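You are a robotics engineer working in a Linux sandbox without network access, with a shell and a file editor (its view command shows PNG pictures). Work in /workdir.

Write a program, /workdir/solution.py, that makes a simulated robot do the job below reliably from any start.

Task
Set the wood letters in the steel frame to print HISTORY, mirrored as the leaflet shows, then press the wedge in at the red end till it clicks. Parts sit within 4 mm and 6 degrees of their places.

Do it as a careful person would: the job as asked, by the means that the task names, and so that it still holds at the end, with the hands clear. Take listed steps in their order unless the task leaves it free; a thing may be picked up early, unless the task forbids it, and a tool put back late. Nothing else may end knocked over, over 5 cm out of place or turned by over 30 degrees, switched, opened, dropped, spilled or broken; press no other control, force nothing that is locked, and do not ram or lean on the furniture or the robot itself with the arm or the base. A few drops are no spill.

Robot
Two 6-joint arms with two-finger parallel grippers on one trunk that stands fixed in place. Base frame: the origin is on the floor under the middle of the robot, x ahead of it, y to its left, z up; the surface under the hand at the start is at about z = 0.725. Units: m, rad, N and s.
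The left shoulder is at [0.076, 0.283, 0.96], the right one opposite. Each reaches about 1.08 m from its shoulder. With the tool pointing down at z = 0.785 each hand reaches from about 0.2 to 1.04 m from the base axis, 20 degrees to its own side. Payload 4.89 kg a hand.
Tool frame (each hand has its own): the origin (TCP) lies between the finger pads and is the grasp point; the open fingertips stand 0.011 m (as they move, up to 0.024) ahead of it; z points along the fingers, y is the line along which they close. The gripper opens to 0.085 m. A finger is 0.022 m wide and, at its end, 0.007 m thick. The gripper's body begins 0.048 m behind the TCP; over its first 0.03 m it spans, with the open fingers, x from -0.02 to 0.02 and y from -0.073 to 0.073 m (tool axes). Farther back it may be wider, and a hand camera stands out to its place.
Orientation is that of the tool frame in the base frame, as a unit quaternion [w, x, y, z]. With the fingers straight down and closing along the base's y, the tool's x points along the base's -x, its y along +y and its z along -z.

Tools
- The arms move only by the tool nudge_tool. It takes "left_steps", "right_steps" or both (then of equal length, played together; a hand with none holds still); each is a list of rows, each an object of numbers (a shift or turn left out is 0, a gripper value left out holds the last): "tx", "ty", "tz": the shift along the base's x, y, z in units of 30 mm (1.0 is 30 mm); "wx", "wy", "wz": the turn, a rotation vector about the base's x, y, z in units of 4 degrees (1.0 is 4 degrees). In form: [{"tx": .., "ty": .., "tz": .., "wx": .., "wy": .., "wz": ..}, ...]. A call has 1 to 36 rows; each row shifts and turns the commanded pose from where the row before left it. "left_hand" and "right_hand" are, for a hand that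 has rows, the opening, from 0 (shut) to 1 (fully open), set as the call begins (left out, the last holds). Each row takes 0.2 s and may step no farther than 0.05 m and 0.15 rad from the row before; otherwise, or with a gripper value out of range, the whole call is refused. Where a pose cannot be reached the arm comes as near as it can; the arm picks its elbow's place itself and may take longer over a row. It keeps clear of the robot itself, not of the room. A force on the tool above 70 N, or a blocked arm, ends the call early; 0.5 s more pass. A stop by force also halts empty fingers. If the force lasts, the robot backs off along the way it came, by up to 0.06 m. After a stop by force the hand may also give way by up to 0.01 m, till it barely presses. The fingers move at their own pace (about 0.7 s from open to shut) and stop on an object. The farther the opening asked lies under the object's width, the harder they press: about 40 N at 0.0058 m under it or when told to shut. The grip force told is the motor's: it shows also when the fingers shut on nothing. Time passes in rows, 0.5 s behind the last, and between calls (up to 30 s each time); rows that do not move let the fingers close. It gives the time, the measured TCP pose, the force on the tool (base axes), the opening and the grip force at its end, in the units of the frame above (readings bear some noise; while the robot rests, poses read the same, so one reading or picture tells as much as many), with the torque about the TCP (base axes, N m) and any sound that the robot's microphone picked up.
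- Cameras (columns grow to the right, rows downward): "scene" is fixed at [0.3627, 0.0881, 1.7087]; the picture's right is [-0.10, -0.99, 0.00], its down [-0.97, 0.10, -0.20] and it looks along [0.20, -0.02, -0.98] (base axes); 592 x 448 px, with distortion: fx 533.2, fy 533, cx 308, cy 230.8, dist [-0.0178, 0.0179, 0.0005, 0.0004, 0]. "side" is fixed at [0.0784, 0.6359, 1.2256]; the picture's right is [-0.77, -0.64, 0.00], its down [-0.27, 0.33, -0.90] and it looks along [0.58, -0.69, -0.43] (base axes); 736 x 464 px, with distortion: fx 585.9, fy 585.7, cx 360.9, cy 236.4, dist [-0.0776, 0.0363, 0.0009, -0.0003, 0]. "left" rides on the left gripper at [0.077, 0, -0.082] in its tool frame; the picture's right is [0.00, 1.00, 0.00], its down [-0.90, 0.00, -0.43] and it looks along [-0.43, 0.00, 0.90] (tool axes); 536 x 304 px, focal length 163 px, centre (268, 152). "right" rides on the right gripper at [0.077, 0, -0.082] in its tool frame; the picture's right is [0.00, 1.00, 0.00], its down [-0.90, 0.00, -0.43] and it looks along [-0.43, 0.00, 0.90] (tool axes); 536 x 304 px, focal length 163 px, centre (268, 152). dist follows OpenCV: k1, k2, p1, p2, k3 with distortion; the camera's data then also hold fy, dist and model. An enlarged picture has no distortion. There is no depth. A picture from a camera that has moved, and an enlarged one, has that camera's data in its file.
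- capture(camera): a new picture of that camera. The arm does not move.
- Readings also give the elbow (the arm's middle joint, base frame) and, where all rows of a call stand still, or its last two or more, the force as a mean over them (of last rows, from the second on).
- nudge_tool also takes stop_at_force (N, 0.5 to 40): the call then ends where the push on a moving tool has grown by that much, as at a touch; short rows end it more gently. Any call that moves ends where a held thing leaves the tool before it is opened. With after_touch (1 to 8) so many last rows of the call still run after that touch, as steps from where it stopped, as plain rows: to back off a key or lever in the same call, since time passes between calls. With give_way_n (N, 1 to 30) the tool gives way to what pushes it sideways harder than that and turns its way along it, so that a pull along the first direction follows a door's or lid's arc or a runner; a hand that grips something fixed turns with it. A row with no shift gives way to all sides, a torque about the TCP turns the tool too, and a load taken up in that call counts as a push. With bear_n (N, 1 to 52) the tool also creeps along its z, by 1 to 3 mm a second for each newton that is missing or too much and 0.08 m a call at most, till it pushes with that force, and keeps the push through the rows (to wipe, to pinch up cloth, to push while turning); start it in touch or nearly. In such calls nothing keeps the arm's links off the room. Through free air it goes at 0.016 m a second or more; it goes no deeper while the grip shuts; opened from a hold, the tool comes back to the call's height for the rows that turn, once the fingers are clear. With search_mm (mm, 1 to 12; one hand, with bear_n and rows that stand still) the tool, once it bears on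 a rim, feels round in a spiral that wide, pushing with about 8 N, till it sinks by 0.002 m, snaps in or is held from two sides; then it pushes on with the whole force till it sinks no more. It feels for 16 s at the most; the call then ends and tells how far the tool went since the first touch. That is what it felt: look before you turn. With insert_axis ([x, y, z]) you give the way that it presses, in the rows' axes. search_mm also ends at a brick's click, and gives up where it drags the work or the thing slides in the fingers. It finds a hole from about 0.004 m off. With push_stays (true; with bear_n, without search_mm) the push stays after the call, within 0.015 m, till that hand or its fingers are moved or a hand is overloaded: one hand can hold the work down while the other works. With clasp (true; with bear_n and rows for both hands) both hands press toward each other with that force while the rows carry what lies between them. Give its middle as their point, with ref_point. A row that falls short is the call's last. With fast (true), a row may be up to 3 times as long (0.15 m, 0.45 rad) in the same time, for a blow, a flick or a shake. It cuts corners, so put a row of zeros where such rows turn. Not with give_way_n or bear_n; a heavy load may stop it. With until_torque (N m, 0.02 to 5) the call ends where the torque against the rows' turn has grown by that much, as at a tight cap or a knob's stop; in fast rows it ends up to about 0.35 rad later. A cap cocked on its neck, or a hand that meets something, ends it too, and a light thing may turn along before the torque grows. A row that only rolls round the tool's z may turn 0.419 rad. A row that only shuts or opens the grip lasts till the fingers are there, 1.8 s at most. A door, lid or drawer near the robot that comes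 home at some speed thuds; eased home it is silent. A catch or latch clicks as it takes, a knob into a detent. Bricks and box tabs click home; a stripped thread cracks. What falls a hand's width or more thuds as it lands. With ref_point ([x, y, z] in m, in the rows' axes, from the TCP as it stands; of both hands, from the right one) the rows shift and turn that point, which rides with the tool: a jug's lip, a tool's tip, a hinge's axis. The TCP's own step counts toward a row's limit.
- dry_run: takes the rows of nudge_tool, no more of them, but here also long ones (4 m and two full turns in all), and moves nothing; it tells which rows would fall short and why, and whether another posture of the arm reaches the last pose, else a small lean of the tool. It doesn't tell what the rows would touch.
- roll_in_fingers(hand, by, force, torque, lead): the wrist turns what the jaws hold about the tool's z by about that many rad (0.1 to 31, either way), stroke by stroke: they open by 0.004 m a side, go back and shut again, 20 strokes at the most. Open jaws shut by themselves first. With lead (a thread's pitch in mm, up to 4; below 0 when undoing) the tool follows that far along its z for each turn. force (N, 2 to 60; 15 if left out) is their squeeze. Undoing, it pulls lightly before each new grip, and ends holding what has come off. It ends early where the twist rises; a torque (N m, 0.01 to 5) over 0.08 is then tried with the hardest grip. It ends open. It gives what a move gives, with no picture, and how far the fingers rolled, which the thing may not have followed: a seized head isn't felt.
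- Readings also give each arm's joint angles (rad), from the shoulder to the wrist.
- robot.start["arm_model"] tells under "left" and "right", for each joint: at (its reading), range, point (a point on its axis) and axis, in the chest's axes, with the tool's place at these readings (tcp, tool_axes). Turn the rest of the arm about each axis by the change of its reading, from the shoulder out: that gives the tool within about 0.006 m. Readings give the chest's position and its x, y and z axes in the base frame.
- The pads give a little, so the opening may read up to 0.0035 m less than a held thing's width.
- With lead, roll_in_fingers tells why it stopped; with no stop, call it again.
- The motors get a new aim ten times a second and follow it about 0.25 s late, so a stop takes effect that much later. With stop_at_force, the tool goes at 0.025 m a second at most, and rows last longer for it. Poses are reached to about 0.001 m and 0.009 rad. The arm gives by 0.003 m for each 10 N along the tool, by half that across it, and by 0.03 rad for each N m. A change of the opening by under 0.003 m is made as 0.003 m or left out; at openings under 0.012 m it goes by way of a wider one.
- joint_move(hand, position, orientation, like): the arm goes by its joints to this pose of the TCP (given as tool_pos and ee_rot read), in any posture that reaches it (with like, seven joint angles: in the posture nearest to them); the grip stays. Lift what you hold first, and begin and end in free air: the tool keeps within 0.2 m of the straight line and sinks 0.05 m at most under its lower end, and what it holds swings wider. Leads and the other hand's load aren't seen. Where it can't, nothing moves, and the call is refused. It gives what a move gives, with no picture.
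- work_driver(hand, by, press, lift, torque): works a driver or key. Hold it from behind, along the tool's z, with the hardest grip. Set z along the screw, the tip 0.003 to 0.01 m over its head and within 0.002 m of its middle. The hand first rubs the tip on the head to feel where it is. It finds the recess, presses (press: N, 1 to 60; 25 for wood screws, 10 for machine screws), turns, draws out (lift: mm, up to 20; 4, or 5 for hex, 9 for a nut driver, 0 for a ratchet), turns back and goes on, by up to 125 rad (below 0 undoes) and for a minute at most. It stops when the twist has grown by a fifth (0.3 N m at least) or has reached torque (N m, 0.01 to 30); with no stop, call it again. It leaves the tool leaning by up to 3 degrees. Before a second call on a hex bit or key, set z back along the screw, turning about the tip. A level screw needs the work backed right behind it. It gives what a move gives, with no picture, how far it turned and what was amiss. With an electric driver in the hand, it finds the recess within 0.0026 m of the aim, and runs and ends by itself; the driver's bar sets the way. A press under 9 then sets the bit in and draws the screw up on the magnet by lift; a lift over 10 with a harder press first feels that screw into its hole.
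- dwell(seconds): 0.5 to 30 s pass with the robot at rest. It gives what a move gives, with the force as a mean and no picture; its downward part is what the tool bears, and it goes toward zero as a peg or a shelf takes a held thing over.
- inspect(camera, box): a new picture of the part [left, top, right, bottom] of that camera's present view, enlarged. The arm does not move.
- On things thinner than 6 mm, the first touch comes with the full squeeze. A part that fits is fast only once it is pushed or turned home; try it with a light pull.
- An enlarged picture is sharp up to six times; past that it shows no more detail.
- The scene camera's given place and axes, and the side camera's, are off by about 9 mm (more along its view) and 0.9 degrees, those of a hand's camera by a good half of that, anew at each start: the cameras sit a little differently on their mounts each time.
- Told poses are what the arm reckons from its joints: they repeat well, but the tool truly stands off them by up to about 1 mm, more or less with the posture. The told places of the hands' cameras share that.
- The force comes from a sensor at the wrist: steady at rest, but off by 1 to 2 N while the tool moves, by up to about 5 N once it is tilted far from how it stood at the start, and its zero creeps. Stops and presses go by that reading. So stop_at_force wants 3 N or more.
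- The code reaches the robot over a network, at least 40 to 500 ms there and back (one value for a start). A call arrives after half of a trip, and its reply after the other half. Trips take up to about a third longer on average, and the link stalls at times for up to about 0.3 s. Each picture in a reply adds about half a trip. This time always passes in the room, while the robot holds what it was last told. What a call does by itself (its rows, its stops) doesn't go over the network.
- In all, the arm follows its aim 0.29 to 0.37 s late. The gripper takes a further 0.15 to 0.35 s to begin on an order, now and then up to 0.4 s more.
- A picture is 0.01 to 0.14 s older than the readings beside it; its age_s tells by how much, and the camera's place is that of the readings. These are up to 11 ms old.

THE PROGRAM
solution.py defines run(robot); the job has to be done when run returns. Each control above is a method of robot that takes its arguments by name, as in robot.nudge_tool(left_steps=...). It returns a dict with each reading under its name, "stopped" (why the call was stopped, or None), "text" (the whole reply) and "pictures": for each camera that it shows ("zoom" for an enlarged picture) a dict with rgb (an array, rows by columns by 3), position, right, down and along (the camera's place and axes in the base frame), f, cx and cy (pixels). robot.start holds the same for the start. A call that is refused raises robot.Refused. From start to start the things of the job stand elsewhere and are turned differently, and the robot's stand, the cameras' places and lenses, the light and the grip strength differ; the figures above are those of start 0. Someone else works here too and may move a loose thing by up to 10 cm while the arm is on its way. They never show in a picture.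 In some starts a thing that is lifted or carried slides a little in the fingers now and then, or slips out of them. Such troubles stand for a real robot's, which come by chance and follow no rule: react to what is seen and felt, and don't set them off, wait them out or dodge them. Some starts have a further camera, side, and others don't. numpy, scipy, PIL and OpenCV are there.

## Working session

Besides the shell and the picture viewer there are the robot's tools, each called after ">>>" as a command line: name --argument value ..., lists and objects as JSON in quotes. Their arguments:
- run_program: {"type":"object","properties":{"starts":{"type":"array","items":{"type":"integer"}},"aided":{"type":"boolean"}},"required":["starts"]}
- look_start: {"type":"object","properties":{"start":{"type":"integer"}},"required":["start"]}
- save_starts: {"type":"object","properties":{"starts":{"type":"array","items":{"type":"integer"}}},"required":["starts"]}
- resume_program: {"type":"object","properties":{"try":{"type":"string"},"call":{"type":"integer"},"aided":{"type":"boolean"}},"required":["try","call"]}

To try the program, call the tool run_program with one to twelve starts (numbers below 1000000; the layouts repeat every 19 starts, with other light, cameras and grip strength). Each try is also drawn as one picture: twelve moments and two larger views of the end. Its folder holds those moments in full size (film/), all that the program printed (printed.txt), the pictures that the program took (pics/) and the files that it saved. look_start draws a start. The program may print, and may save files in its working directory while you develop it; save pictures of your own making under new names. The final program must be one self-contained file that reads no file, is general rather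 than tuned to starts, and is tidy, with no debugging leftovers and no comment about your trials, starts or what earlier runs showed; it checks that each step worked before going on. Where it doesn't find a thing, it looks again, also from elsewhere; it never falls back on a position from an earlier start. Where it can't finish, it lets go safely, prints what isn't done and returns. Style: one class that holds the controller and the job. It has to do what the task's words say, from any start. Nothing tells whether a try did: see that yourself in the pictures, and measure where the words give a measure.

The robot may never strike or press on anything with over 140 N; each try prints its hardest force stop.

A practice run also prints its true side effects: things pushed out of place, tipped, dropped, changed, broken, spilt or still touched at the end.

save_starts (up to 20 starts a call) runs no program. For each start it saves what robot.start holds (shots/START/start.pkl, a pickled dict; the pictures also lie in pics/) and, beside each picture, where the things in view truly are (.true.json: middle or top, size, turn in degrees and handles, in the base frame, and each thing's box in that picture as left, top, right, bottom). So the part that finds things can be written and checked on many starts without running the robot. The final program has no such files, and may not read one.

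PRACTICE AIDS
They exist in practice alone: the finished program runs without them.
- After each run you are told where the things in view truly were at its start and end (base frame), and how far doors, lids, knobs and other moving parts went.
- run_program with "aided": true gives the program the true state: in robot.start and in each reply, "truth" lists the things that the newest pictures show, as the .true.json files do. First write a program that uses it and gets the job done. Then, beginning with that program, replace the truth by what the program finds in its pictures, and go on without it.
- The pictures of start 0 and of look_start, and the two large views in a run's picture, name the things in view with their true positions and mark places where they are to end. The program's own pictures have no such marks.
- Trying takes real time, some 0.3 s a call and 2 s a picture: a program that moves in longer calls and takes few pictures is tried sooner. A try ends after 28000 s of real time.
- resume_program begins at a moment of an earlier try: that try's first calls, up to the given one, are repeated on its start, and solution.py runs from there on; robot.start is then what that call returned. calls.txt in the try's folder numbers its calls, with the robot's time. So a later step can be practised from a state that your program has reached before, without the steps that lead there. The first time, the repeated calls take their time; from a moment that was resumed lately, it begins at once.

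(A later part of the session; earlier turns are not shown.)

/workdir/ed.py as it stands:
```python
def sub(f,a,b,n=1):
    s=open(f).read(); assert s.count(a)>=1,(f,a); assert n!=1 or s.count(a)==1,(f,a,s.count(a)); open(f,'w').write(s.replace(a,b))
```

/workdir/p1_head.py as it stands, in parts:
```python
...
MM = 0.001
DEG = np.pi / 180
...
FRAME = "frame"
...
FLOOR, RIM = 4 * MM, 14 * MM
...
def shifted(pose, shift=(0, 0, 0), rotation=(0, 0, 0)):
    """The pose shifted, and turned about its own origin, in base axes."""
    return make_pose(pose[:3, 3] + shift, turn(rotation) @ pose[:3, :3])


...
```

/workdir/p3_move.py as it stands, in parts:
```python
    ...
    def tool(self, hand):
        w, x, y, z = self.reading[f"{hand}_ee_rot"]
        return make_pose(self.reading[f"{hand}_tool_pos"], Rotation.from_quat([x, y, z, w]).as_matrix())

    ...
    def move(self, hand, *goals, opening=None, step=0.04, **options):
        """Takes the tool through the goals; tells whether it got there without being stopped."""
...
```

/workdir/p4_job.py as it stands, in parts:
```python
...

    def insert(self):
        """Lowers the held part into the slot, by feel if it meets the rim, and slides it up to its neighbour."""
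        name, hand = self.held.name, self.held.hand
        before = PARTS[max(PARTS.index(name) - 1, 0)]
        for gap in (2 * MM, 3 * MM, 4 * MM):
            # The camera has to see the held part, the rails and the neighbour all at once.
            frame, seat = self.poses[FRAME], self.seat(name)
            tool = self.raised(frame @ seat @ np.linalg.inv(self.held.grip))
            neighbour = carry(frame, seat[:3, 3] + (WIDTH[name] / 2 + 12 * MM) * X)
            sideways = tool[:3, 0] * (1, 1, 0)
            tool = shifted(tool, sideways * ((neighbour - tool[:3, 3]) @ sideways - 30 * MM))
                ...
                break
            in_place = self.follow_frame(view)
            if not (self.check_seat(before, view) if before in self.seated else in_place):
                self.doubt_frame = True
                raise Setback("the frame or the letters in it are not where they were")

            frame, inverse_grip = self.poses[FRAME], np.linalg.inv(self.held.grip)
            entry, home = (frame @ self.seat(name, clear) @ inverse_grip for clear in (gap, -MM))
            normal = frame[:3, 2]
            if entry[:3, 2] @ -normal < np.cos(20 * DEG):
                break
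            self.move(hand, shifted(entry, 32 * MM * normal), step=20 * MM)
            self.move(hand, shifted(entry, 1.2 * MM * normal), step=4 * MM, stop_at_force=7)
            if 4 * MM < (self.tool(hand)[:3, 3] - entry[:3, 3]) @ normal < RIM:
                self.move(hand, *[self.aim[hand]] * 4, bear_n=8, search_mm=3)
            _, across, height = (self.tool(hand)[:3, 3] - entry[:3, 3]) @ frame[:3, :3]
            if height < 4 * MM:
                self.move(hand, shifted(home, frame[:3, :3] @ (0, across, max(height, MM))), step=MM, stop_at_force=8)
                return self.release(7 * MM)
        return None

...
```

```bash
cd /workdir && cat p2_see.py p2b_find.py p2c_study.py
```

```text
class Typesetter:
    """The controller and the job."""

    def __init__(self, robot):
        self.robot = robot
        self.reading = robot.start
        self.models = {name: build_model(name) for name in (*PARTS, FRAME)}
        self.lens, self.mount, self.aim, self.shoulder = {}, {}, {}, {}
        for hand in SIDE:
            picture, arm = robot.start["pictures"][hand], robot.start["arm_model"][hand]
            self.lens[hand] = SimpleNamespace(
                f=picture["f"], centre=np.array([picture["cx"], picture["cy"]]),
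                size=np.array(picture["rgb"].shape[1::-1]),
                on_tool=np.linalg.inv(self.tool(hand)) @ self.told_camera(picture))
            self.mount[hand] = np.eye(4)    # the camera's true place, seen from its told one
            self.aim[hand] = self.tool(hand)
            pivot = np.array(arm["point"][0])
            self.shoulder[hand] = (pivot + robot.start["chest position"], (arm["tcp"] - pivot) @ arm["axis"][1])
        self.calibrated = set()
        self.wood_hue = {}      # bare wood as each hand's camera shows it
        self.moves_reckoned = dict.fromkeys(SIDE, 1)
        self.overviews = {}
        self.furniture = []     # boxes round the leaflet, the tray and the paper racks
        self.bumps = []         # boxes where the fingers met something that was not seen
        self.poses = {}         # where the frame and the loose parts are
        self.sightings = {}     # the views that each loose part's pose rests on
        self.seated = {}        # where the set parts are, in the frame's own axes
        self.held = None        # the part in a hand: name, hand, width and pose in the tool frame
        self.unchecked = None   # a part that has to be looked for, and where
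        self.doubt_frame = False
        self.clicked = False

    # ---------------------------------------------------------------- what is where

    def pose_of(self, name):
        if self.held and self.held.name == name:
            return self.tool(self.held.hand) @ self.held.grip
        if name in self.seated and FRAME in self.poses:
            return self.poses[FRAME] @ self.seated[name]
        return self.poses.get(name)

    def solids(self, without=()):
        """The boxes filled by the frame and the parts."""
        return [(self.pose_of(name) @ pose, half) for name, model in self.models.items()
                if name not in without and self.pose_of(name) is not None for pose, half in model.solids]

    # ---------------------------------------------------------------- pictures

    @staticmethod
    def told_camera(picture):
        axes = np.column_stack([picture["right"], picture["down"], picture["along"]])
        return make_pose(picture["position"], Rotation.from_matrix(axes).as_matrix())

    def snap(self, hand, centre, half_height):
        """An enlarged picture of a part of a hand camera's view, given in shares of the view's size."""
        size = self.lens[hand].size
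        half = size * np.clip(half_height, 1 / 12, 1 / 2)
        centre = np.clip(size * centre, half, size - half)
        corners = [int(round(value)) for value in (*(centre - half), *(centre + half))]
        return self.develop(hand, self.robot.inspect(camera=hand, box=corners)["pictures"]["zoom"])

    def develop(self, hand, picture):
        red, green, blue = cv2.split(np.log(cv2.GaussianBlur(picture["rgb"].astype(np.float32), (0, 0), 1) + 8))
        tool = self.tool(hand)
        return SimpleNamespace(
            hand=hand, told=self.told_camera(picture), f=picture["f"], size=np.array(red.shape[::-1]),
            centre=np.array([picture["cx"], picture["cy"]]),
            colour=np.dstack([(red + green + blue) / 3, red - green, blue - green]),
            fingers=[(tool @ pose, half) for pose, half in hand_solids(self.opening(hand))[:7]])

    def look(self, hand, point, radius):
        """An enlarged picture of what lies within the radius round the point."""
        lens = self.lens[hand]
        seen = carry(np.linalg.inv(self.tool(hand) @ lens.on_tool @ self.mount[hand]), point)
        scale = lens.f / max(seen[2], 0.01)
        return self.snap(hand, (lens.centre + scale * seen[:2]) / lens.size, scale * radius / lens.size[1])

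    def camera(self, view):
        return view.told @ self.mount[view.hand]

    def project(self, view, points):
        camera = self.camera(view)
        seen = (points - camera[:3, 3]) @ camera[:3, :3]
        return view.centre + view.f * seen[..., :2] / np.maximum(seen[..., 2:], 0.01)

    def pixel_size(self, view, point):
        camera = self.camera(view)
        return (point - camera[:3, 3]) @ camera[:3, 2] / view.f

    @staticmethod
    def sample(image, pixels):
        """The image's values at a table of pixel positions; zero outside it."""
        return np.concatenate([cv2.remap(image, rows.astype(np.float32), None, cv2.INTER_LINEAR)
                               for rows in np.array_split(pixels, len(pixels) // 30000 + 1)])

    def plan_view(self, view, image, height, pixel, yaw=0.0):
        """The image as it lies on a level plane, with each pixel's place and whether it was seen."""
        axes = turn(yaw * Z)[:2, :2]
        corners = np.array(rectangle(*WORK_AREA)) @ axes
        steps = [np.arange(low, high, pixel) for low, high in zip(corners.min(0), corners.max(0))]
        places = np.dstack(np.meshgrid(*steps)) @ axes.T
        pixels = self.project(view, np.dstack([places, np.full(places.shape[:2], height)]))
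        seen = np.all((pixels > 0) & (pixels < view.size - 1) & (places > WORK_AREA[0]) & (places < WORK_AREA[1]), 2)
        return self.sample(image, pixels), places, seen

    # ---------------------------------------------------------------- fitting the models

    def find_edges(self, name, view, pose, reach):
        """For each visible point of the model, the edges that cross its normal within the reach."""
        model, eye = self.models[name], self.camera(view)[:3, 3]
        points = carry(pose, model.points)
        toward = (eye - points) @ pose[:3, :3]
        toward /= np.linalg.norm(toward, axis=1)[:, None]
        facing, other_facing = (model.face * toward).sum(1), (model.other_face * toward).sum(1)
        pixels = self.project(view, points)
        visible = (np.maximum(facing, other_facing) > 0.1) & np.all((pixels > 4) & (pixels < view.size - 5), 1)
        others = [(place, half - 0.8 * MM) for place, half in self.solids((name, *self.seated) if name == FRAME
                                                                          else (name,))]
        if name == FRAME:
            others += [(pose @ self.seated[part] @ place, half) for part in self.seated
                       for place, half in self.models[part].solids]
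        others += [(pose @ place, half) for place, half in model.cores] + view.fingers
        visible[visible] = ~hidden(points[visible], eye, others)
        if visible.sum() < 8:
            return None

        points, pixels = points[visible], pixels[visible]
        along = self.project(view, points + 0.1 * MM * model.along[visible] @ pose[:3, :3].T) - pixels
        along /= np.linalg.norm(along, axis=1)[:, None]
        outward = np.c_[-along[:, 1], along[:, 0]]
        scale = self.pixel_size(view, points.mean(0))
        span = int(reach / scale) + 4
        offsets = np.arange(-span, span + 1)
        lines = np.clip(pixels[:, None] + offsets[:, None] * outward[:, None], 2, view.size - 3)
        profile = np.mean([self.sample(view.colour, lines + k * along[:, None]) for k in (-2, 0, 2)], 0)
        slope = np.gradient(profile, axis=1)

        kind = np.where(facing > 0.2, model.kind, PLAIN_EDGE)[visible]
        strength = np.linalg.norm(slope, axis=2) / 0.025
        strength[kind == INK_EDGE] = slope[kind == INK_EDGE] @ OFF_INK / 0.04
        strength[kind == RED_EDGE] = slope[kind == RED_EDGE] @ -REDNESS / 0.03
        before, peak, after = strength[:, :-2], strength[:, 1:-1], strength[:, 2:]
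        is_peak = (peak > before) & (peak >= after) & (peak > 0.4)
        bend = np.minimum(before - 2 * peak + after, -1e-6)
        return SimpleNamespace(
            view=view, points=model.points[visible], pixels=pixels, outward=outward, scale=scale, kind=kind,
            offset=offsets[1:-1] + is_peak * (before - after) / (2 * bend),
            weight=is_peak * peak ** 2 / (1 + peak ** 2))

    def pull(self, edges, pose, blur):
        """Each point's distance to the edges near it (pixels), their weight, and how the pose moves it."""
        points = carry(pose, edges.points)
        pixels = self.project(edges.view, points)
        gaps = edges.offset - ((pixels - edges.pixels) * edges.outward).sum(1)[:, None]
        weights = edges.weight * np.exp(-0.5 * (gaps / max(blur / edges.scale, 1.0)) ** 2)
        total = weights.sum(1)
        rates = np.column_stack([((self.project(edges.view, points + 1e-5 * axis) - pixels) * edges.outward).sum(1)
                                 for axis in (X, Y, Z)]) / 1e-5
        return ((weights * gaps).sum(1) / (total + 1e-9), np.minimum(total, 1),
                np.c_[rates, np.cross(points - pose[:3, 3], rates)])

    def fit(self, name, views, guess, reach=3 * MM, freedom=ANY_WAY, axes=np.eye(3)):
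        """The pose near the guess that lays the model on the views' edges, and the share of it that they bear out."""
        root = np.kron(np.eye(2), axes) / freedom
        pose, stiffness = guess, root @ root.T
        for blur in (reach / 2, reach / 4, 0.4 * MM, 0.25 * MM):
            found = [edges for view in views if (edges := self.find_edges(name, view, pose, 3 * blur))]
            if not found:
                return guess, 0.0
            for _ in range(6):
                matrix = stiffness.copy()
                vector = stiffness @ np.r_[guess[:3, 3] - pose[:3, 3], turn_between(pose, guess)]
                for edges in found:
                    gaps, weights, rates = self.pull(edges, pose, blur)
                    weights = weights * np.where(edges.kind == PLAIN_EDGE, 0.4, 1) / (1 + blur / edges.scale) ** 2
                    matrix += rates.T @ (rates * weights[:, None])
                    vector += rates.T @ (gaps * weights)
                step = np.linalg.solve(matrix, vector)
                pose = shifted(pose, step[:3], step[3:])
        support = np.concatenate([self.pull(edges, pose, 0.3 * MM)[1] for edges in found])
        return pose, support.sum() / (len(support) + 10)

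    def edge_field(self, view, blur):
        """The strength and doubled direction of a view's edges, smeared over so many pixels."""
        across, down = (cv2.Sobel(view.colour, -1, *order, scale=1 / 8) for order in ((1, 0), (0, 1)))
        xx, xy, yy = (across * across).sum(2), (across * down).sum(2), (down * down).sum(2)
        field = np.dstack([xx - yy, 2 * xy]) / (xx + yy + 0.04 ** 2)[..., None]
        return cv2.GaussianBlur(field, (0, 0), blur)

    def search(self, name, views, guesses, shifts, step, tries=4, wary=False, **options):
        """Tries every guess at every shift against the views' edges, and fits the most promising.

        A wary search gives no credit to a pose that is not plausible.
        """
        model = self.models[name]
        pick = slice(None, None, len(model.points) // 120 + 1)
        fields = [self.edge_field(view, max(0.5 * step / self.pixel_size(view, guesses[0][:3, 3]), 1))
                  for view in views]
        ranked = []
        for guess in guesses:
            points = carry(guess, model.points[pick])
            votes, count = np.zeros(len(shifts)), 10
            for view, field in zip(views, fields):
                toward = (self.camera(view)[:3, 3] - points) @ guess[:3, :3]
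                visible = (model.face[pick] * toward).sum(1) > 0
                visible |= (model.kind[pick] == PLAIN_EDGE) & ((model.other_face[pick] * toward).sum(1) > 0)
                if not visible.any():
                    continue
                ahead = points[visible] + 0.1 * MM * model.along[pick][visible] @ guess[:3, :3].T
                along = self.project(view, ahead) - self.project(view, points[visible])
                doubled = 2 * np.arctan2(along[:, 1], along[:, 0])
                values = self.sample(field, self.project(view, points[visible] + shifts[:, None]))
                votes -= values[..., 0] @ np.cos(doubled) + values[..., 1] @ np.sin(doubled)
                count += visible.sum()
            ranked.append((votes.max() / count, shifted(guess, shifts[votes.argmax()])))
        ranked.sort(key=lambda entry: -entry[0])
        fits = [self.fit(name, views, pose, reach=max(step, 2 * MM), **options) for _, pose in ranked[:tries]]
        return best_fit((pose, 0.0 if wary and not self.plausible(name, views, pose) else score) for pose, score in fits)

    def match_patterns(self, view, image, height, patterns, pixel=1.5 * MM):
        """Where each pattern lies best on a level plane, as (correlation, name, pose)."""
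        if not patterns:
            return []
        image = cv2.GaussianBlur(image, (0, 0), max(0.4 * pixel / self.pixel_size(view, [*WORK_AREA.mean(0), height]), 0.3))
        matches = []
        for yaw in np.arange(0, np.pi, 7.5 * DEG):
            plan, places, seen = self.plan_view(view, image, height, pixel, yaw)
            plan += np.random.default_rng(0).normal(0, 0.03, plan.shape).astype(np.float32)
            for (name, shape), half_turns in product(patterns.items(), (0, 1)):
                if half_turns and name in REVERSIBLE:
                    continue
                pattern = np.rot90(paint(*shape, pixel), 2 * half_turns).copy()
                scores = cv2.matchTemplate(plan, pattern, cv2.TM_CCOEFF_NORMED)
                rows, columns = pattern.shape
                scores *= seen[rows // 2:, columns // 2:][:scores.shape[0], :scores.shape[1]]
                for _ in range(3):
                    _, score, _, (column, row) = cv2.minMaxLoc(scores)
                    middle = (places[row, column] + places[row + rows - 1, column + columns - 1]) / 2
                    pose = make_pose((*middle, height), turn((yaw + half_turns * np.pi) * Z))
                    matches.append((score, name, pose @ make_pose((*-np.add(*shape[1:]) / 2, 0))))
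                    cv2.circle(scores, (column, row), int(0.025 / pixel), 0, -1)
        return matches

    def solve_mount(self, hand, name, sightings):
        """Finds the camera's true place from (view, fitted pose) pairs of one part; returns the misfit."""
        points = self.models[name].points[::4]
        seen = [self.project(view, carry(pose, points)) for view, pose in sightings]
        first = sightings[0][1]

        def misfit(values):
            self.mount[hand] = make_pose(values[:3], turn(values[3:6]))
            placed = carry(shifted(first, values[6:9], values[9:]), points)
            errors = [(self.project(view, placed) - pixels).ravel() * self.pixel_size(view, first[:3, 3])
                      for (view, _), pixels in zip(sightings, seen)]
            return np.concatenate([*errors, values[:3] * 0.1, values[3:6] * 0.06]) / MM

        values = least_squares(misfit, np.zeros(12), x_scale=0.01).x
        return shifted(first, values[6:9], values[9:]), np.sqrt(np.mean(misfit(values) ** 2)) * MM

    # ---------------------------------------------------------------- close looks

    def nearer_hand(self, point):
        """The hand to look with: the one that holds something has to stay in use."""
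        if self.held:
            return self.held.hand
        return min(SIDE, key=lambda hand: self.stretch(hand, point))

    def look_from(self, hand, point, radius, twist=0.0, tilt=0.0, aside=(0, 0)):
        """Looks at the point from above it, or from as near to that as reach and furniture allow."""
        axes = self.wrist(hand, point, -Z)[0] @ turn(twist * Z) @ turn(tilt * Y)
        above = self.raised(make_pose(point - axes @ (*aside, 0.08), axes))
        homeward = np.array([0.45, 0.2 * SIDE[hand], above[2, 3] + 0.05]) - above[:3, 3]
        for share in np.linspace(0, 1, 21):
            pose = shifted(above, share * homeward)
            if self.reaches(hand, pose) and self.clearance(pose, FULL_OPENING, []) > AMPLE_ROOM:
                break
        self.travel(hand, pose, opening=None if self.held else FULL_OPENING)
        return self.look(hand, point, radius)

    def search_near(self, name, views, guess, limit=14 * MM):
        """Looks for an upright letter close to the guess, also turned the way in which it is easily mistaken."""
        yaws = grid((0, np.pi / 2 if name in REVERSIBLE else np.pi), spread(5 * DEG, 5 * DEG)).sum(1)
        guesses = leaning([guess @ make_pose(axes=turn(yaw * Z)) for yaw in yaws], 14 * DEG)
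        shifts = grid(spread(limit, 1.5 * MM), spread(limit, 1.5 * MM), spread(6 * MM, 6 * MM))
        return self.search(name, views, guesses, shifts, 2 * MM, tries=12)

    def search_widely(self, name, views, point):
        """Looks for a part round the point, lying on any of its faces and perhaps propped up on something."""
        shifts = grid(spread(36 * MM, 3 * MM), spread(36 * MM, 3 * MM), np.arange(-5, 27, 6) * MM)
        shifts = shifts[self.vacant(np.array([*point[:2], BOARD + BODY / 2]) + shifts, name)]
        yaws = np.arange(0, 2 * np.pi, 12 * DEG)
        others = (X, Y, -Z) if name in REVERSIBLE else (X, -X, Y, -Y, -Z)
        groups = [[resting(name, point, up, yaw) for up in ups for yaw in yaws] for ups in ([Z], others)]
        fits = [(None, 0.0)]
        for angle in (0, 18 * DEG, 36 * DEG):
            pose, score = best_fit(fits)
            if len(shifts) and not borne_out(name, pose, score - 0.08):
                fits += [self.search(name, views, leaning(group, angle), shifts, 3 * MM, tries=20, wary=True)
                         for group in groups]
        return best_fit(fits)

    def vacant(self, points, name):
        """Which points could be the middle of this part, given everything else."""
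        gaps = [box_distance(points, solid) for solid in self.solids((name,)) + self.furniture]
        return np.min([np.ones(len(points)), *gaps], axis=0) > 5 * MM

    def upper_side(self, name, view, pose):
        """The colours that a view shows on the upper side of a part."""
        up = axis_up(pose)
        points = carry(pose, (grid(*[spread(0.35, 0.07)] * 3) * (1 - np.abs(up)) + up / 2) * size_of(name))
        return self.sample(view.colour, self.project(view, points[None]))[0]

    def stripe_seen(self, view, frame):
        """For each visible place across the frame's stripe, whether it is redder there than on the rail beside it."""
        points = carry(frame, grid((-118 * MM, -113 * MM, -105 * MM), np.array([-31, -27, 27, 31]) * MM, [RIM]))
        pixels = self.project(view, points)
        visible = np.all((pixels > 0) & (pixels < view.size - 1), 1)
        visible &= ~hidden(points, self.camera(view)[:3, 3], view.fingers + self.solids((FRAME,)))
        *stripe, rail = (self.sample(view.colour, pixels[None])[0] @ REDNESS).reshape(3, -1)
        return (np.min(stripe, 0) - rail > 0.15)[visible.reshape(3, -1).all(0)].tolist()

    def plausible(self, name, views, pose):
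        """Whether a thing can lie there, and its upper side has the colour and the markings that it should."""
        if name == FRAME:
            return mostly([red for view in views for red in self.stripe_seen(view, pose)])
        colours = np.array([self.upper_side(name, view, pose) for view in views])
        red = np.median(colours @ REDNESS) > 0.35
        blank = np.ptp(np.percentile(colours @ OFF_INK, (10, 90), axis=1), axis=0).min() < 0.35
        return (red == (name == WEDGE) and (red or blank or axis_up(pose)[2] > 0) and pose[2, 3] > DESK + 6 * MM
                and self.vacant(pose[None, :3, 3], name)[0])

    def accept(self, name, views, pose, score):
        """Takes a fit for the place of a loose part if the pictures bear it out."""
        if not borne_out(name, pose, score) or not self.plausible(name, views, pose):
            return False
        self.poses[name], self.sightings[name] = pose, views
        return True

    def study(self, name, guess, thorough=True):
        """Measures a part that may lie about there; tells whether it was found."""
        self.poses.pop(name, None)
        point = guess[:3, 3]
        if name != WEDGE and axis_up(guess)[2] > 0:
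            views = [self.look_from(self.nearer_hand(point), point, 36 * MM)]
            if self.accept(name, views, *self.search_near(name, views, guess)) or not thorough:
                return name in self.poses
        return self.identify([name], point)

    def identify(self, names, point):
        """Looks at a place from three sides; tells whether one of these parts lies there, any way up."""
        views = [self.look_from(self.nearer_hand(point), point, 50 * MM, twist * DEG) for twist in (-120, 0, 120)]
        fits = {name: self.search_widely(name, views, point) for name in names}
        name = max(fits, key=lambda name: fits[name][1])
        return self.accept(name, views, *fits[name])

    def study_frame(self, guess):
        """Measures the frame from two sides; tells whether it was found."""
        self.poses.pop(FRAME, None)
        point = guess[:3, 3]
        hand = self.nearer_hand(point)
        across = wrap(2 * self.twist(hand, make_pose(point, guess[:3, :3] @ pointing_down(90 * DEG)))) / 2
        views = [self.look_from(hand, point, 0.1, across - np.copysign(twist, across)) for twist in (0, 150 * DEG)]
        red_end = make_pose((PATCH[0, 0], 0, 0))
        guesses = [guess @ red_end @ make_pose(axes=turn(yaw * Z)) @ np.linalg.inv(red_end) @ make_pose(axes=turn(dip * Y))
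                   for yaw in spread(9 * DEG, 1.5 * DEG) for dip in spread(2.5 * DEG, 2.5 * DEG)]
        shifts = grid(spread(16 * MM, 2 * MM), spread(16 * MM, 2 * MM), (-3 * MM, 0))
        pose, score = self.search(FRAME, views, guesses, shifts, 2.5 * MM, tries=8, wary=True)
        if borne_out(FRAME, pose, score):
            self.poses[FRAME] = pose
        return FRAME in self.poses

    def calibrate(self, hand, name, guess, tolerance):
        """Finds how the camera truly sits on the hand, from views all round one letter."""
        sightings, pose = [], guess
        for twist, tilt, *aside in ((0, 0, 0, 0), (0, 22, 0, 55), (0, 0, 60, 0), (-85, 0, 0, 0),
                                    (0, -18, 0, -55), (85, 0, 30, 0), (0, 0, 0, 0)):
            view = self.look_from(hand, pose[:3, 3], 40 * MM, twist * DEG, tilt * DEG, np.array(aside) * MM)
            pose, score = self.search_near(name, [view], pose, 24 * MM)
            if not borne_out(name, pose, score):
                return
            sightings.append((view, pose))
        views = [view for view, _ in sightings]
        pose, misfit = self.solve_mount(hand, name, sightings)
        if misfit < tolerance and self.accept(name, views[-2:], *self.fit(name, views, pose)):
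            colours = self.upper_side(name, views[0], pose)
            self.wood_hue[hand] = colours[colours[:, 0] >= np.percentile(colours[:, 0], 90), 1:].mean(0)
            self.calibrated.add(hand)
        else:
            self.mount[hand] = np.eye(4)
```

```bash
cd /workdir && cat p2d_survey.py dev.py build.sh ed.py fault.py
```

```text
    # ---------------------------------------------------------------- searching the desk

    def find_leaflet(self):
        """Finds the sloping plane on which two pictures, taken side by side, look alike."""
        views = []
        for y in (0.10, 0.0):
            self.travel("left", make_pose((0.61, y, 0.98), pointing_down(0, -20 * DEG)))
            views.append(self.snap("left", (0.5, 0.4), 0.4))
        up_slope, across = np.arange(0.01, 0.2, 3 * MM), spread(0.24, 3 * MM)
        sheet = grid(up_slope, across, [0]).reshape(len(up_slope), -1, 3)

        def likeness(plane):
            pictures = [self.sample(view.colour, self.project(view, carry(plane, sheet))) for view in views]
            first, second = (np.tanh(np.diff(cv2.GaussianBlur(picture, (0, 0), 1), axis=1) / 0.04)
                             for picture in pictures)
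            return np.mean(first * second) - 0.25 * np.mean((first - second) ** 2)

        plane = max((make_pose((foot, 0, DESK), turn(yaw * Z) @ turn(-LEAFLET_SLOPE * Y))
                     for foot in np.arange(0.62, 0.9, 3 * MM) for yaw in spread(14 * DEG, 2 * DEG)), key=likeness)
        place, half = box((-0.2, -0.6, -0.4), (0.32, 0.6, 0))
        self.furniture = [(plane @ place, half)]

    def find_tray(self, view):
        """Puts boxes round the blue tray and the paper racks behind it."""
        plan, places, seen = self.plan_view(view, view.colour, DESK, 2 * MM)
        blue = cv2.morphologyEx(np.uint8(seen & (plan[..., 2] - plan[..., 1] > 0.7)), cv2.MORPH_OPEN, np.ones((7, 7)))
        if blue.sum() > 2000:
            labels = cv2.connectedComponents(blue)[1]
            low, high = np.percentile(places[labels == np.bincount(labels[labels > 0]).argmax()], (0.2, 99.8), axis=0)
            self.furniture[1:] = [box((*low, DESK), (*high, DESK + TRAY_HEIGHT)),
                                  box((high[0], low[1], DESK), (high[0] + 0.3, high[1] + 0.02, DESK + 0.3))]

    def overlook(self, hand, x, y, tilt):
        """A picture of much of the desk, from high above it."""
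        self.travel(hand, make_pose((x, y * SIDE[hand], 1.01), pointing_down(0, tilt)),
                    opening=None if self.held else FULL_OPENING)
        return self.snap(hand, (0.5, 0.35), 0.35)

    def take_overviews(self, x, y, tilt):
        hands = [self.held.hand] if self.held else sorted(SIDE, key=self.parked)
        self.overviews = {hand: self.overlook(hand, x, 0 if self.held else y, tilt) for hand in hands}

    def candidates(self, names):
        """Places in the overviews that look like these things from above, as (name, pose), best first."""
        letters = {name: (glyph_outlines(name), -size_of(name)[:2] / 2, size_of(name)[:2] / 2)
                   for name in names if name in WORD}
        half = size_of(WEDGE)[:2] / 2
        reds = {WEDGE: ([rectangle(-half, half)], -half - 9 * MM, half + 9 * MM),
                FRAME: ([rectangle(*STRIPE), rectangle(*PATCH)], (-0.131, -0.04), (-0.065, 0.04))}
        reds = {name: shape for name, shape in reds.items() if name in names}
        matches = []
        for view in self.overviews.values():
            matches += self.match_patterns(view, view.colour @ -OFF_INK, BOARD + BODY + RELIEF, letters)
            matches += self.match_patterns(view, view.colour @ REDNESS, BOARD + RIM, reds)
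        matches.sort(key=lambda match: -match[0])
        return [(name, shifted(pose, (BOARD + (name != FRAME) * BODY / 2 - pose[2, 3]) * Z))
                for score, name, pose in matches if score > 0.6]

    def bare_blocks(self):
        """Places in the overviews that look like a letter that does not show its face, best first."""
        half, matches = np.array([12, 19]) * MM, []
        shape = {"block": ([rectangle(-half, half)], -half - 9 * MM, half + 9 * MM)}
        middle = grid(spread(6 * MM, 2 * MM), spread(8 * MM, 2 * MM), [0])[None]
        for view in self.overviews.values():
            for score, _, pose in self.match_patterns(view, view.colour @ GREEN, BOARD + BODY, shape):
                hue = np.median(self.sample(view.colour, self.project(view, carry(pose, middle)))[0], axis=0)[1:]
                matches.append((score - np.linalg.norm(hue - self.wood_hue[view.hand]), pose[:3, 3] - BODY / 2 * Z))
        return [point for score, point in sorted(matches, key=lambda match: -match[0]) if score > 0.35]

    def try_bare_blocks(self):
        """Looks closely at the likeliest of those places as long as a letter is missing."""
        tried = []
        for point in self.bare_blocks():
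            if (self.missing(WORD) and len(tried) <= len(self.missing(WORD)) and self.vacant(point[None], None)[0]
                    and all(np.linalg.norm(point - other) > 0.025 for other in tried)
                    and not self.identify(self.missing(WORD), point)):
                tried.append(point)

    def try_candidates(self, names):
        """Looks closely at the likeliest places of each of these things until it is found."""
        tried = {name: [] for name in names}
        for name, pose in self.candidates(names):
            point = carry(pose, PATCH[0, 0] * X + RIM * Z) if name == FRAME else pose[:3, 3]
            if (name not in self.poses and self.vacant(point[None], name)[0] and len(tried[name]) < 2
                    and all(np.linalg.norm(point - other) > 0.02 for other in tried[name])):
                tried[name].append(point)
                if name == FRAME:
                    self.study_frame(pose)
                else:
                    self.study(name, pose, thorough=False)

    def calibrate_hands(self):
        """Calibrates each hand's camera on a wide letter that it reaches with ease; on others if need be."""
        letters = {}
        for name, pose in self.candidates([name for name in WORD if WIDTH[name] > 20 * MM]):
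            if self.vacant(pose[None, :3, 3], name)[0]:
                letters.setdefault(name, pose)
        for hand in sorted(SIDE, key=self.parked):
            stretch = {name: self.stretch(hand, pose[:3, 3]) for name, pose in letters.items()}
            within_reach = [name for name in sorted(letters, key=stretch.get) if stretch[name] < ARM_STRETCH - 0.15]
            for name, tolerance in zip(within_reach * 2, (0.28 * MM, 0.36 * MM, 0.45 * MM)):
                if hand not in self.calibrated:
                    self.calibrate(hand, name, letters[name], tolerance)

    def missing(self, names=(FRAME, *PARTS)):
        return [name for name in names if name not in self.poses and name not in self.seated
                and not (self.held and self.held.name == name)]

    def search_desk(self):
        """Finds whatever has no known place, looking from other places as long as something is left."""
        for attempt, station in enumerate(OVERVIEWS):
            if not self.missing():
                return
            if attempt > 1 and not self.held:
                self.poses = {}
            self.take_overviews(*station)
            if len(self.calibrated) < len(SIDE):
                self.find_tray(self.overviews["right"])
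                self.calibrate_hands()
                if len(self.calibrated) < len(SIDE):
                    continue
                self.find_tray(self.overviews["right"])
            for names in ((FRAME,), WORD, (WEDGE,)):
                self.try_candidates(self.missing(names))
            if self.missing(WORD):
                self.try_bare_blocks()
        if self.missing():
            raise Unfinished(f"could not find: {', '.join(self.missing())}")

    def free_spots(self, name):
        """Looks for bare places with room round them that both hands reach; the nearest to the part come first."""
        start = self.pose_of(name)[:3, 3]
        view = self.overlook(self.nearer_hand(start), *NEAR_OVERVIEW)
        spots = grid(np.arange(0.36, 0.66, 0.02), spread(0.24, 0.03), [BOARD])
        patches = spots[:, None] + grid(spread(36 * MM, 2 * MM), spread(36 * MM, 2 * MM), [0])
        bareness = self.sample(1 - np.linalg.norm(self.edge_field(view, 1), axis=2), self.project(view, patches)).min(1)
        room = np.min([box_distance(spots, solid) for solid in self.solids() + self.furniture], axis=0)
        spots = [spot for spot in spots[(bareness > 0.65) & (room > 0.055)]
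                 if all(self.reaches(hand, make_pose(spot + 0.03 * Z, pointing_down(0))) for hand in SIDE)]
        return sorted(spots, key=lambda spot: np.linalg.norm(spot - start))


import pickle, traceback, time, sys
def desc(p):
    return f"{np.round(p[:3,3]*1000,1)} yaw {np.degrees(np.arctan2(p[1,0],p[0,0])):.1f} up {np.round(p[2,:3],3)}"
def tname(n): return {'wedge':'red locking wedge','frame':'steel type frame'}.get(n,'wood letter '+n.lower())
QUIET=False
class Tap:
    def __init__(s,r): s.r=r; s.start=r.start; s.Refused=r.Refused; s.n=0; s.truth={t['name']:t for t in r.start.get('truth',[])}
    def __getattr__(s,k):
        def f(**a):
            o=getattr(s.r,k)(**a); s.n+=1
            for t in o.get('truth',[]): s.truth[t['name']]=t
            if k=='nudge_tool':
                h='left' if 'left_steps' in a else 'right'
                opt={k:round(v,3) if isinstance(v,float) else v for k,v in a.items() if 'steps' not in k}
                if not QUIET: print(f"  #{s.n} t={o['time']:.0f} {h[0]} x{len(a[h+'_steps'])} {opt} -> {np.round(np.array(o[h+'_tool_pos'])*1000,1).tolist()} F{o[h+'_ft_force']} w{o[h+'_width']*1000:.1f} {(o['stopped'] or '')[:90]}")
                extra=[l for l in o['text'].split('\n') if not l.startswith(('left_','right_','time','chest','truth','stopped')) and 'joints allow' not in l]
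                if any(extra): print('     TEXT',' | '.join(extra)[:400])
            return o
        return f
class Dev(Typesetter):
    def __init__(s,r):
        super().__init__(Tap(r)); s.log=[]; s.pics=[]
    def develop(s,hand,picture):
        v=super().develop(hand,picture); v.id=len(s.pics); v.rgb=picture['rgb']
        s.pics.append(dict(picture,hand=hand,tool=(s.tool(hand)[:3,3],s.tool(hand)[:3,:3]),width=s.opening(hand),mount=s.mount[hand].copy(),call=s.robot.n,
            poses=dict(s.poses),seated=dict(s.seated),held=s.held and dict(vars(s.held))))
        return v
    depth=0
    def note(s,what,name,views,r):
        print(f"    {what} {name} v{[v.id for v in views]} {r[1]:.2f} {desc(r[0])}"); s.log.append((name,[v.id for v in views],r[0],r[1],{h:m.copy() for h,m in s.mount.items()}))
    def fit(s,name,views,*a,**k):
        r=super().fit(name,views,*a,**k)
        if not s.depth: s.note('fit',name,views,r)
        return r
    def search(s,name,views,*a,**k):
        s.depth+=1; t=time.time(); r=super().search(name,views,*a,**k); s.depth-=1
        s.note(f'search({time.time()-t:.1f}s)',name,views,r); return r
    def solve_mount(s,hand,*a):
        r=super().solve_mount(hand,*a); m=s.mount[hand]
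        print('    mount',hand,np.round(m[:3,3]*1000,1),np.round(turn_between(np.eye(4),m)/DEG,2),'misfit',round(r[1]*1000,3)); return r
    def measure_grip(s,view):
        g=s.held.grip; r=super().measure_grip(view)
        print('    grip change',np.round((s.held.grip[:3,3]-g[:3,3])*1000,1),np.round(turn_between(g,s.held.grip)/DEG,1)); return r
    def check_seat(s,name,*a):
        seat=s.seat(name); r=super().check_seat(name,*a); f=np.linalg.inv(s.poses[FRAME])@s.log[-1][2]
        print('    seat',name,r,np.round((f[:3,3]-seat[:3,3])*1000,1),np.round(turn_between(seat,f)/DEG,1)); return r
    def pick(s,name,plan):
        print(f"PICK {name} {plan.hand} merit {plan.merit*1000:.1f} opening {plan.opening*1000:.0f} width {plan.width*1000:.0f}", desc(plan.goal) if hasattr(plan,'goal') else ''); return super().pick(name,plan)
    def find_leaflet(s):
        super().find_leaflet(); print('LEAFLET',desc(s.furniture[0][0]@np.linalg.inv(box((-0.2, -0.6, -0.4), (0.32, 0.6, 0))[0])))
    def find_tray(s,v):
        super().find_tray(v); print('TRAY',[(np.round((p[:2,3]-h[:2])*1000),np.round((p[:2,3]+h[:2])*1000)) for p,h in s.furniture[1:2]])
    def plausible(s,name,views,pose):
        r=super().plausible(name,views,pose)
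        if not r and not s.depth: print('    implausible',name)
        return r
    def calibrate(s,hand,*a):
        super().calibrate(hand,*a); print('    wood',s.wood_hue.get(hand))
    def identify(s,names,point):
        print('IDENTIFY',names,np.round(point*1000)); return super().identify(names,point)
    def dump(s):
        for p in s.pics: p['rgb']=np.asarray(p['rgb'],np.uint8)
        pickle.dump((s.pics,s.log,s.furniture),open('dev.pkl','wb'))

class Tee:
    def __init__(s): s.f=open('log.txt','w'); s.out=sys.stdout; s.buf=''
    def write(s,t):
        s.f.write(t); s.buf+=t
        while '\n' in s.buf:
            l,s.buf=s.buf.split('\n',1)
            if l.startswith(('Trying','Stopped','HISTORY','Trace','  File','SUM')) or 'Error' in l: s.out.write(l+'\n')
    def flush(s): s.f.flush()
def run(robot):
    tee=Tee(); sys.stdout=tee; t=time.process_time(); s=Dev(robot)
    try: s.run()
    except Exception: traceback.print_exc(file=sys.stdout)
    print('SUM cpu',round(time.process_time()-t)); tee.flush(); sys.stdout=tee.out; s.dump()
#!/bin/bash
# build.sh [extra files]: concatenates the parts into solution.py
cd /workdir; cat p1_head.py p2_see.py p2b_find.py p2c_study.py p2d_survey.py p3_move.py p4_job.py $(ls p5_run.py 2>/dev/null) "$@" > solution.py; python -m pyflakes solution.py 2>/dev/null; python -c "import solution"
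def sub(f,a,b,n=1):
    s=open(f).read(); assert s.count(a)>=1,(f,a); assert n!=1 or s.count(a)==1,(f,a,s.count(a)); open(f,'w').write(s.replace(a,b))

import zlib
class Faulty(Dev):
    P=0.4
    def __init__(s,r):
        super().__init__(r); s.rng=np.random.default_rng(zlib.crc32(np.asarray(r.start['pictures']['left']['rgb']).tobytes())); s.armed=None; s.drops=0
    def pick(s,name,plan):
        s.armed=None; super().pick(name,plan)
        if s.drops<4 and s.rng.random()<s.P: s.armed=[int(s.rng.choice([0,0,0,1])),s.rng.choice([s.rng.random(),s.rng.uniform(.7,1)])]
    def move(s,hand,*goals,**k):
        if s.held and s.armed and s.held.hand==hand:
            if s.armed[0]==0:
                frac=s.armed[1]; s.armed=None; s.drops+=1
                w=s.way(hand,s.aim[hand],goals[-1],0.02); mid=w[min(int(frac*len(w)),len(w)-1)]
                super().move(hand,mid); print('SUM DROP',s.held.name,desc(s.pose_of(s.held.name)))
                s.robot.nudge_tool(**{hand+'_steps':[{}]*3,hand+'_hand':0.62}); s.robot.nudge_tool(**{hand+'_steps':[{}]*3,hand+'_hand':0.0})
                return super().move(hand,s.aim[hand])
            s.armed[0]-=1
        return super().move(hand,*goals,**k)
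    def accept(s,name,*a):
        r=super().accept(name,*a); t=s.robot.truth.get(tname(name))
        if s.drops and t: print('    accept',name,r,'truth',t['centre'],t['yaw'],t.get('tilt'))
        return r
Dev=Faulty
```

```bash
cd /workdir && python - <<'EOF'
from ed import sub
f='p4_job.py'
sub(f,'''    def insert(self):
        """Lowers the held part into the slot, by feel if it meets the rim, and slides it up to its neighbour."""
''','''    def sink(self, hand, entry):
        """Lowers the tool to this pose in the slot, by feel if the part meets the rim."""
        across, normal = self.poses[FRAME][:3, 1:3].T

        # A push bends the arm outward, which jams a part on the far rail but helps it off the near one.
        outward = (entry[:3, 3] - self.shoulder[hand][0]) * (1, 1, 0)
        start = shifted(entry, 32 * MM * normal - 0.6 * MM * across * (across @ outward) / np.linalg.norm(outward))
        self.move(hand, start, step=20 * MM)
        for step in (4 * MM, 2 * MM):
            height = (start[:3, 3] - entry[:3, 3]) @ normal
            self.move(hand, shifted(start, (1.2 * MM - height) * normal), step=step, stop_at_force=12)
            start = self.tool(hand)
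            if not 4 * MM < (start[:3, 3] - entry[:3, 3]) @ normal < RIM:
                return
        self.move(hand, *[self.aim[hand]] * 4, bear_n=8, search_mm=3)

    def insert(self):
        """Lowers the held part into the slot and slides it up to its neighbour."""
''')
sub(f,'''            normal = frame[:3, 2]
            if entry[:3, 2] @ -normal < np.cos(20 * DEG):
                break
            self.move(hand, shifted(entry, 32 * MM * normal), step=20 * MM)
            self.move(hand, shifted(entry, 1.2 * MM * normal), step=4 * MM, stop_at_force=7)
            if 4 * MM < (self.tool(hand)[:3, 3] - entry[:3, 3]) @ normal < RIM:
                self.move(hand, *[self.aim[hand]] * 4, bear_n=8, search_mm=3)
''','''            if entry[:3, 2] @ -frame[:3, 2] < np.cos(20 * DEG):
                break
            self.sink(hand, entry)
''')
EOF
./build.sh dev.py; grep -n "def sink" -A45 p4_job.py | head -70
```

```text
153:    def sink(self, hand, entry):
154-        """Lowers the tool to this pose in the slot, by feel if the part meets the rim."""
155-        across, normal = self.poses[FRAME][:3, 1:3].T
156-
157-        # A push bends the arm outward, which jams a part on the far rail but helps it off the near one.
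158-        outward = (entry[:3, 3] - self.shoulder[hand][0]) * (1, 1, 0)
159-        start = shifted(entry, 32 * MM * normal - 0.6 * MM * across * (across @ outward) / np.linalg.norm(outward))
160-        self.move(hand, start, step=20 * MM)
161-        for step in (4 * MM, 2 * MM):
162-            height = (start[:3, 3] - entry[:3, 3]) @ normal
163-            self.move(hand, shifted(start, (1.2 * MM - height) * normal), step=step, stop_at_force=12)
164-            start = self.tool(hand)
165-            if not 4 * MM < (start[:3, 3] - entry[:3, 3]) @ normal < RIM:
166-                return
167-        self.move(hand, *[self.aim[hand]] * 4, bear_n=8, search_mm=3)
168-
169-    def insert(self):
170-        """Lowers the held part into the slot and slides it up to its neighbour."""
171-        name, hand = self.held.name, self.held.hand
172-        before = PARTS[max(PARTS.index(name) - 1, 0)]
173-        for gap in (2 * MM, 3 * MM, 4 * MM):
174-            # The camera has to see the held part, the rails and the neighbour all at once.
175-            frame, seat = self.poses[FRAME], self.seat(name)
176-            tool = self.raised(frame @ seat @ np.linalg.inv(self.held.grip))
177-            neighbour = carry(frame, seat[:3, 3] + (WIDTH[name] / 2 + 12 * MM) * X)
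178-            sideways = tool[:3, 0] * (1, 1, 0)
179-            tool = shifted(tool, sideways * ((neighbour - tool[:3, 3]) @ sideways - 30 * MM))
180-            if not self.reaches(hand, tool):
181-                break
182-            self.travel(hand, tool)
183-            view = self.look(hand, carry(tool, np.array([0.015, 0, 0.025])), 54 * MM)
184-            if not self.measure_grip(view):
185-                break
186-            in_place = self.follow_frame(view)
187-            if not (self.check_seat(before, view) if before in self.seated else in_place):
188-                self.doubt_frame = True
189-                raise Setback("the frame or the letters in it are not where they were")
190-
191-            frame, inverse_grip = self.poses[FRAME], np.linalg.inv(self.held.grip)
192-            entry, home = (frame @ self.seat(name, clear) @ inverse_grip for clear in (gap, -MM))
193-            if entry[:3, 2] @ -frame[:3, 2] < np.cos(20 * DEG):
194-                break
195-            self.sink(hand, entry)
196-            _, across, height = (self.tool(hand)[:3, 3] - entry[:3, 3]) @ frame[:3, :3]
197-            if height < 4 * MM:
198-                self.move(hand, shifted(home, frame[:3, :3] @ (0, across, max(height, MM))), step=MM, stop_at_force=8)
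```

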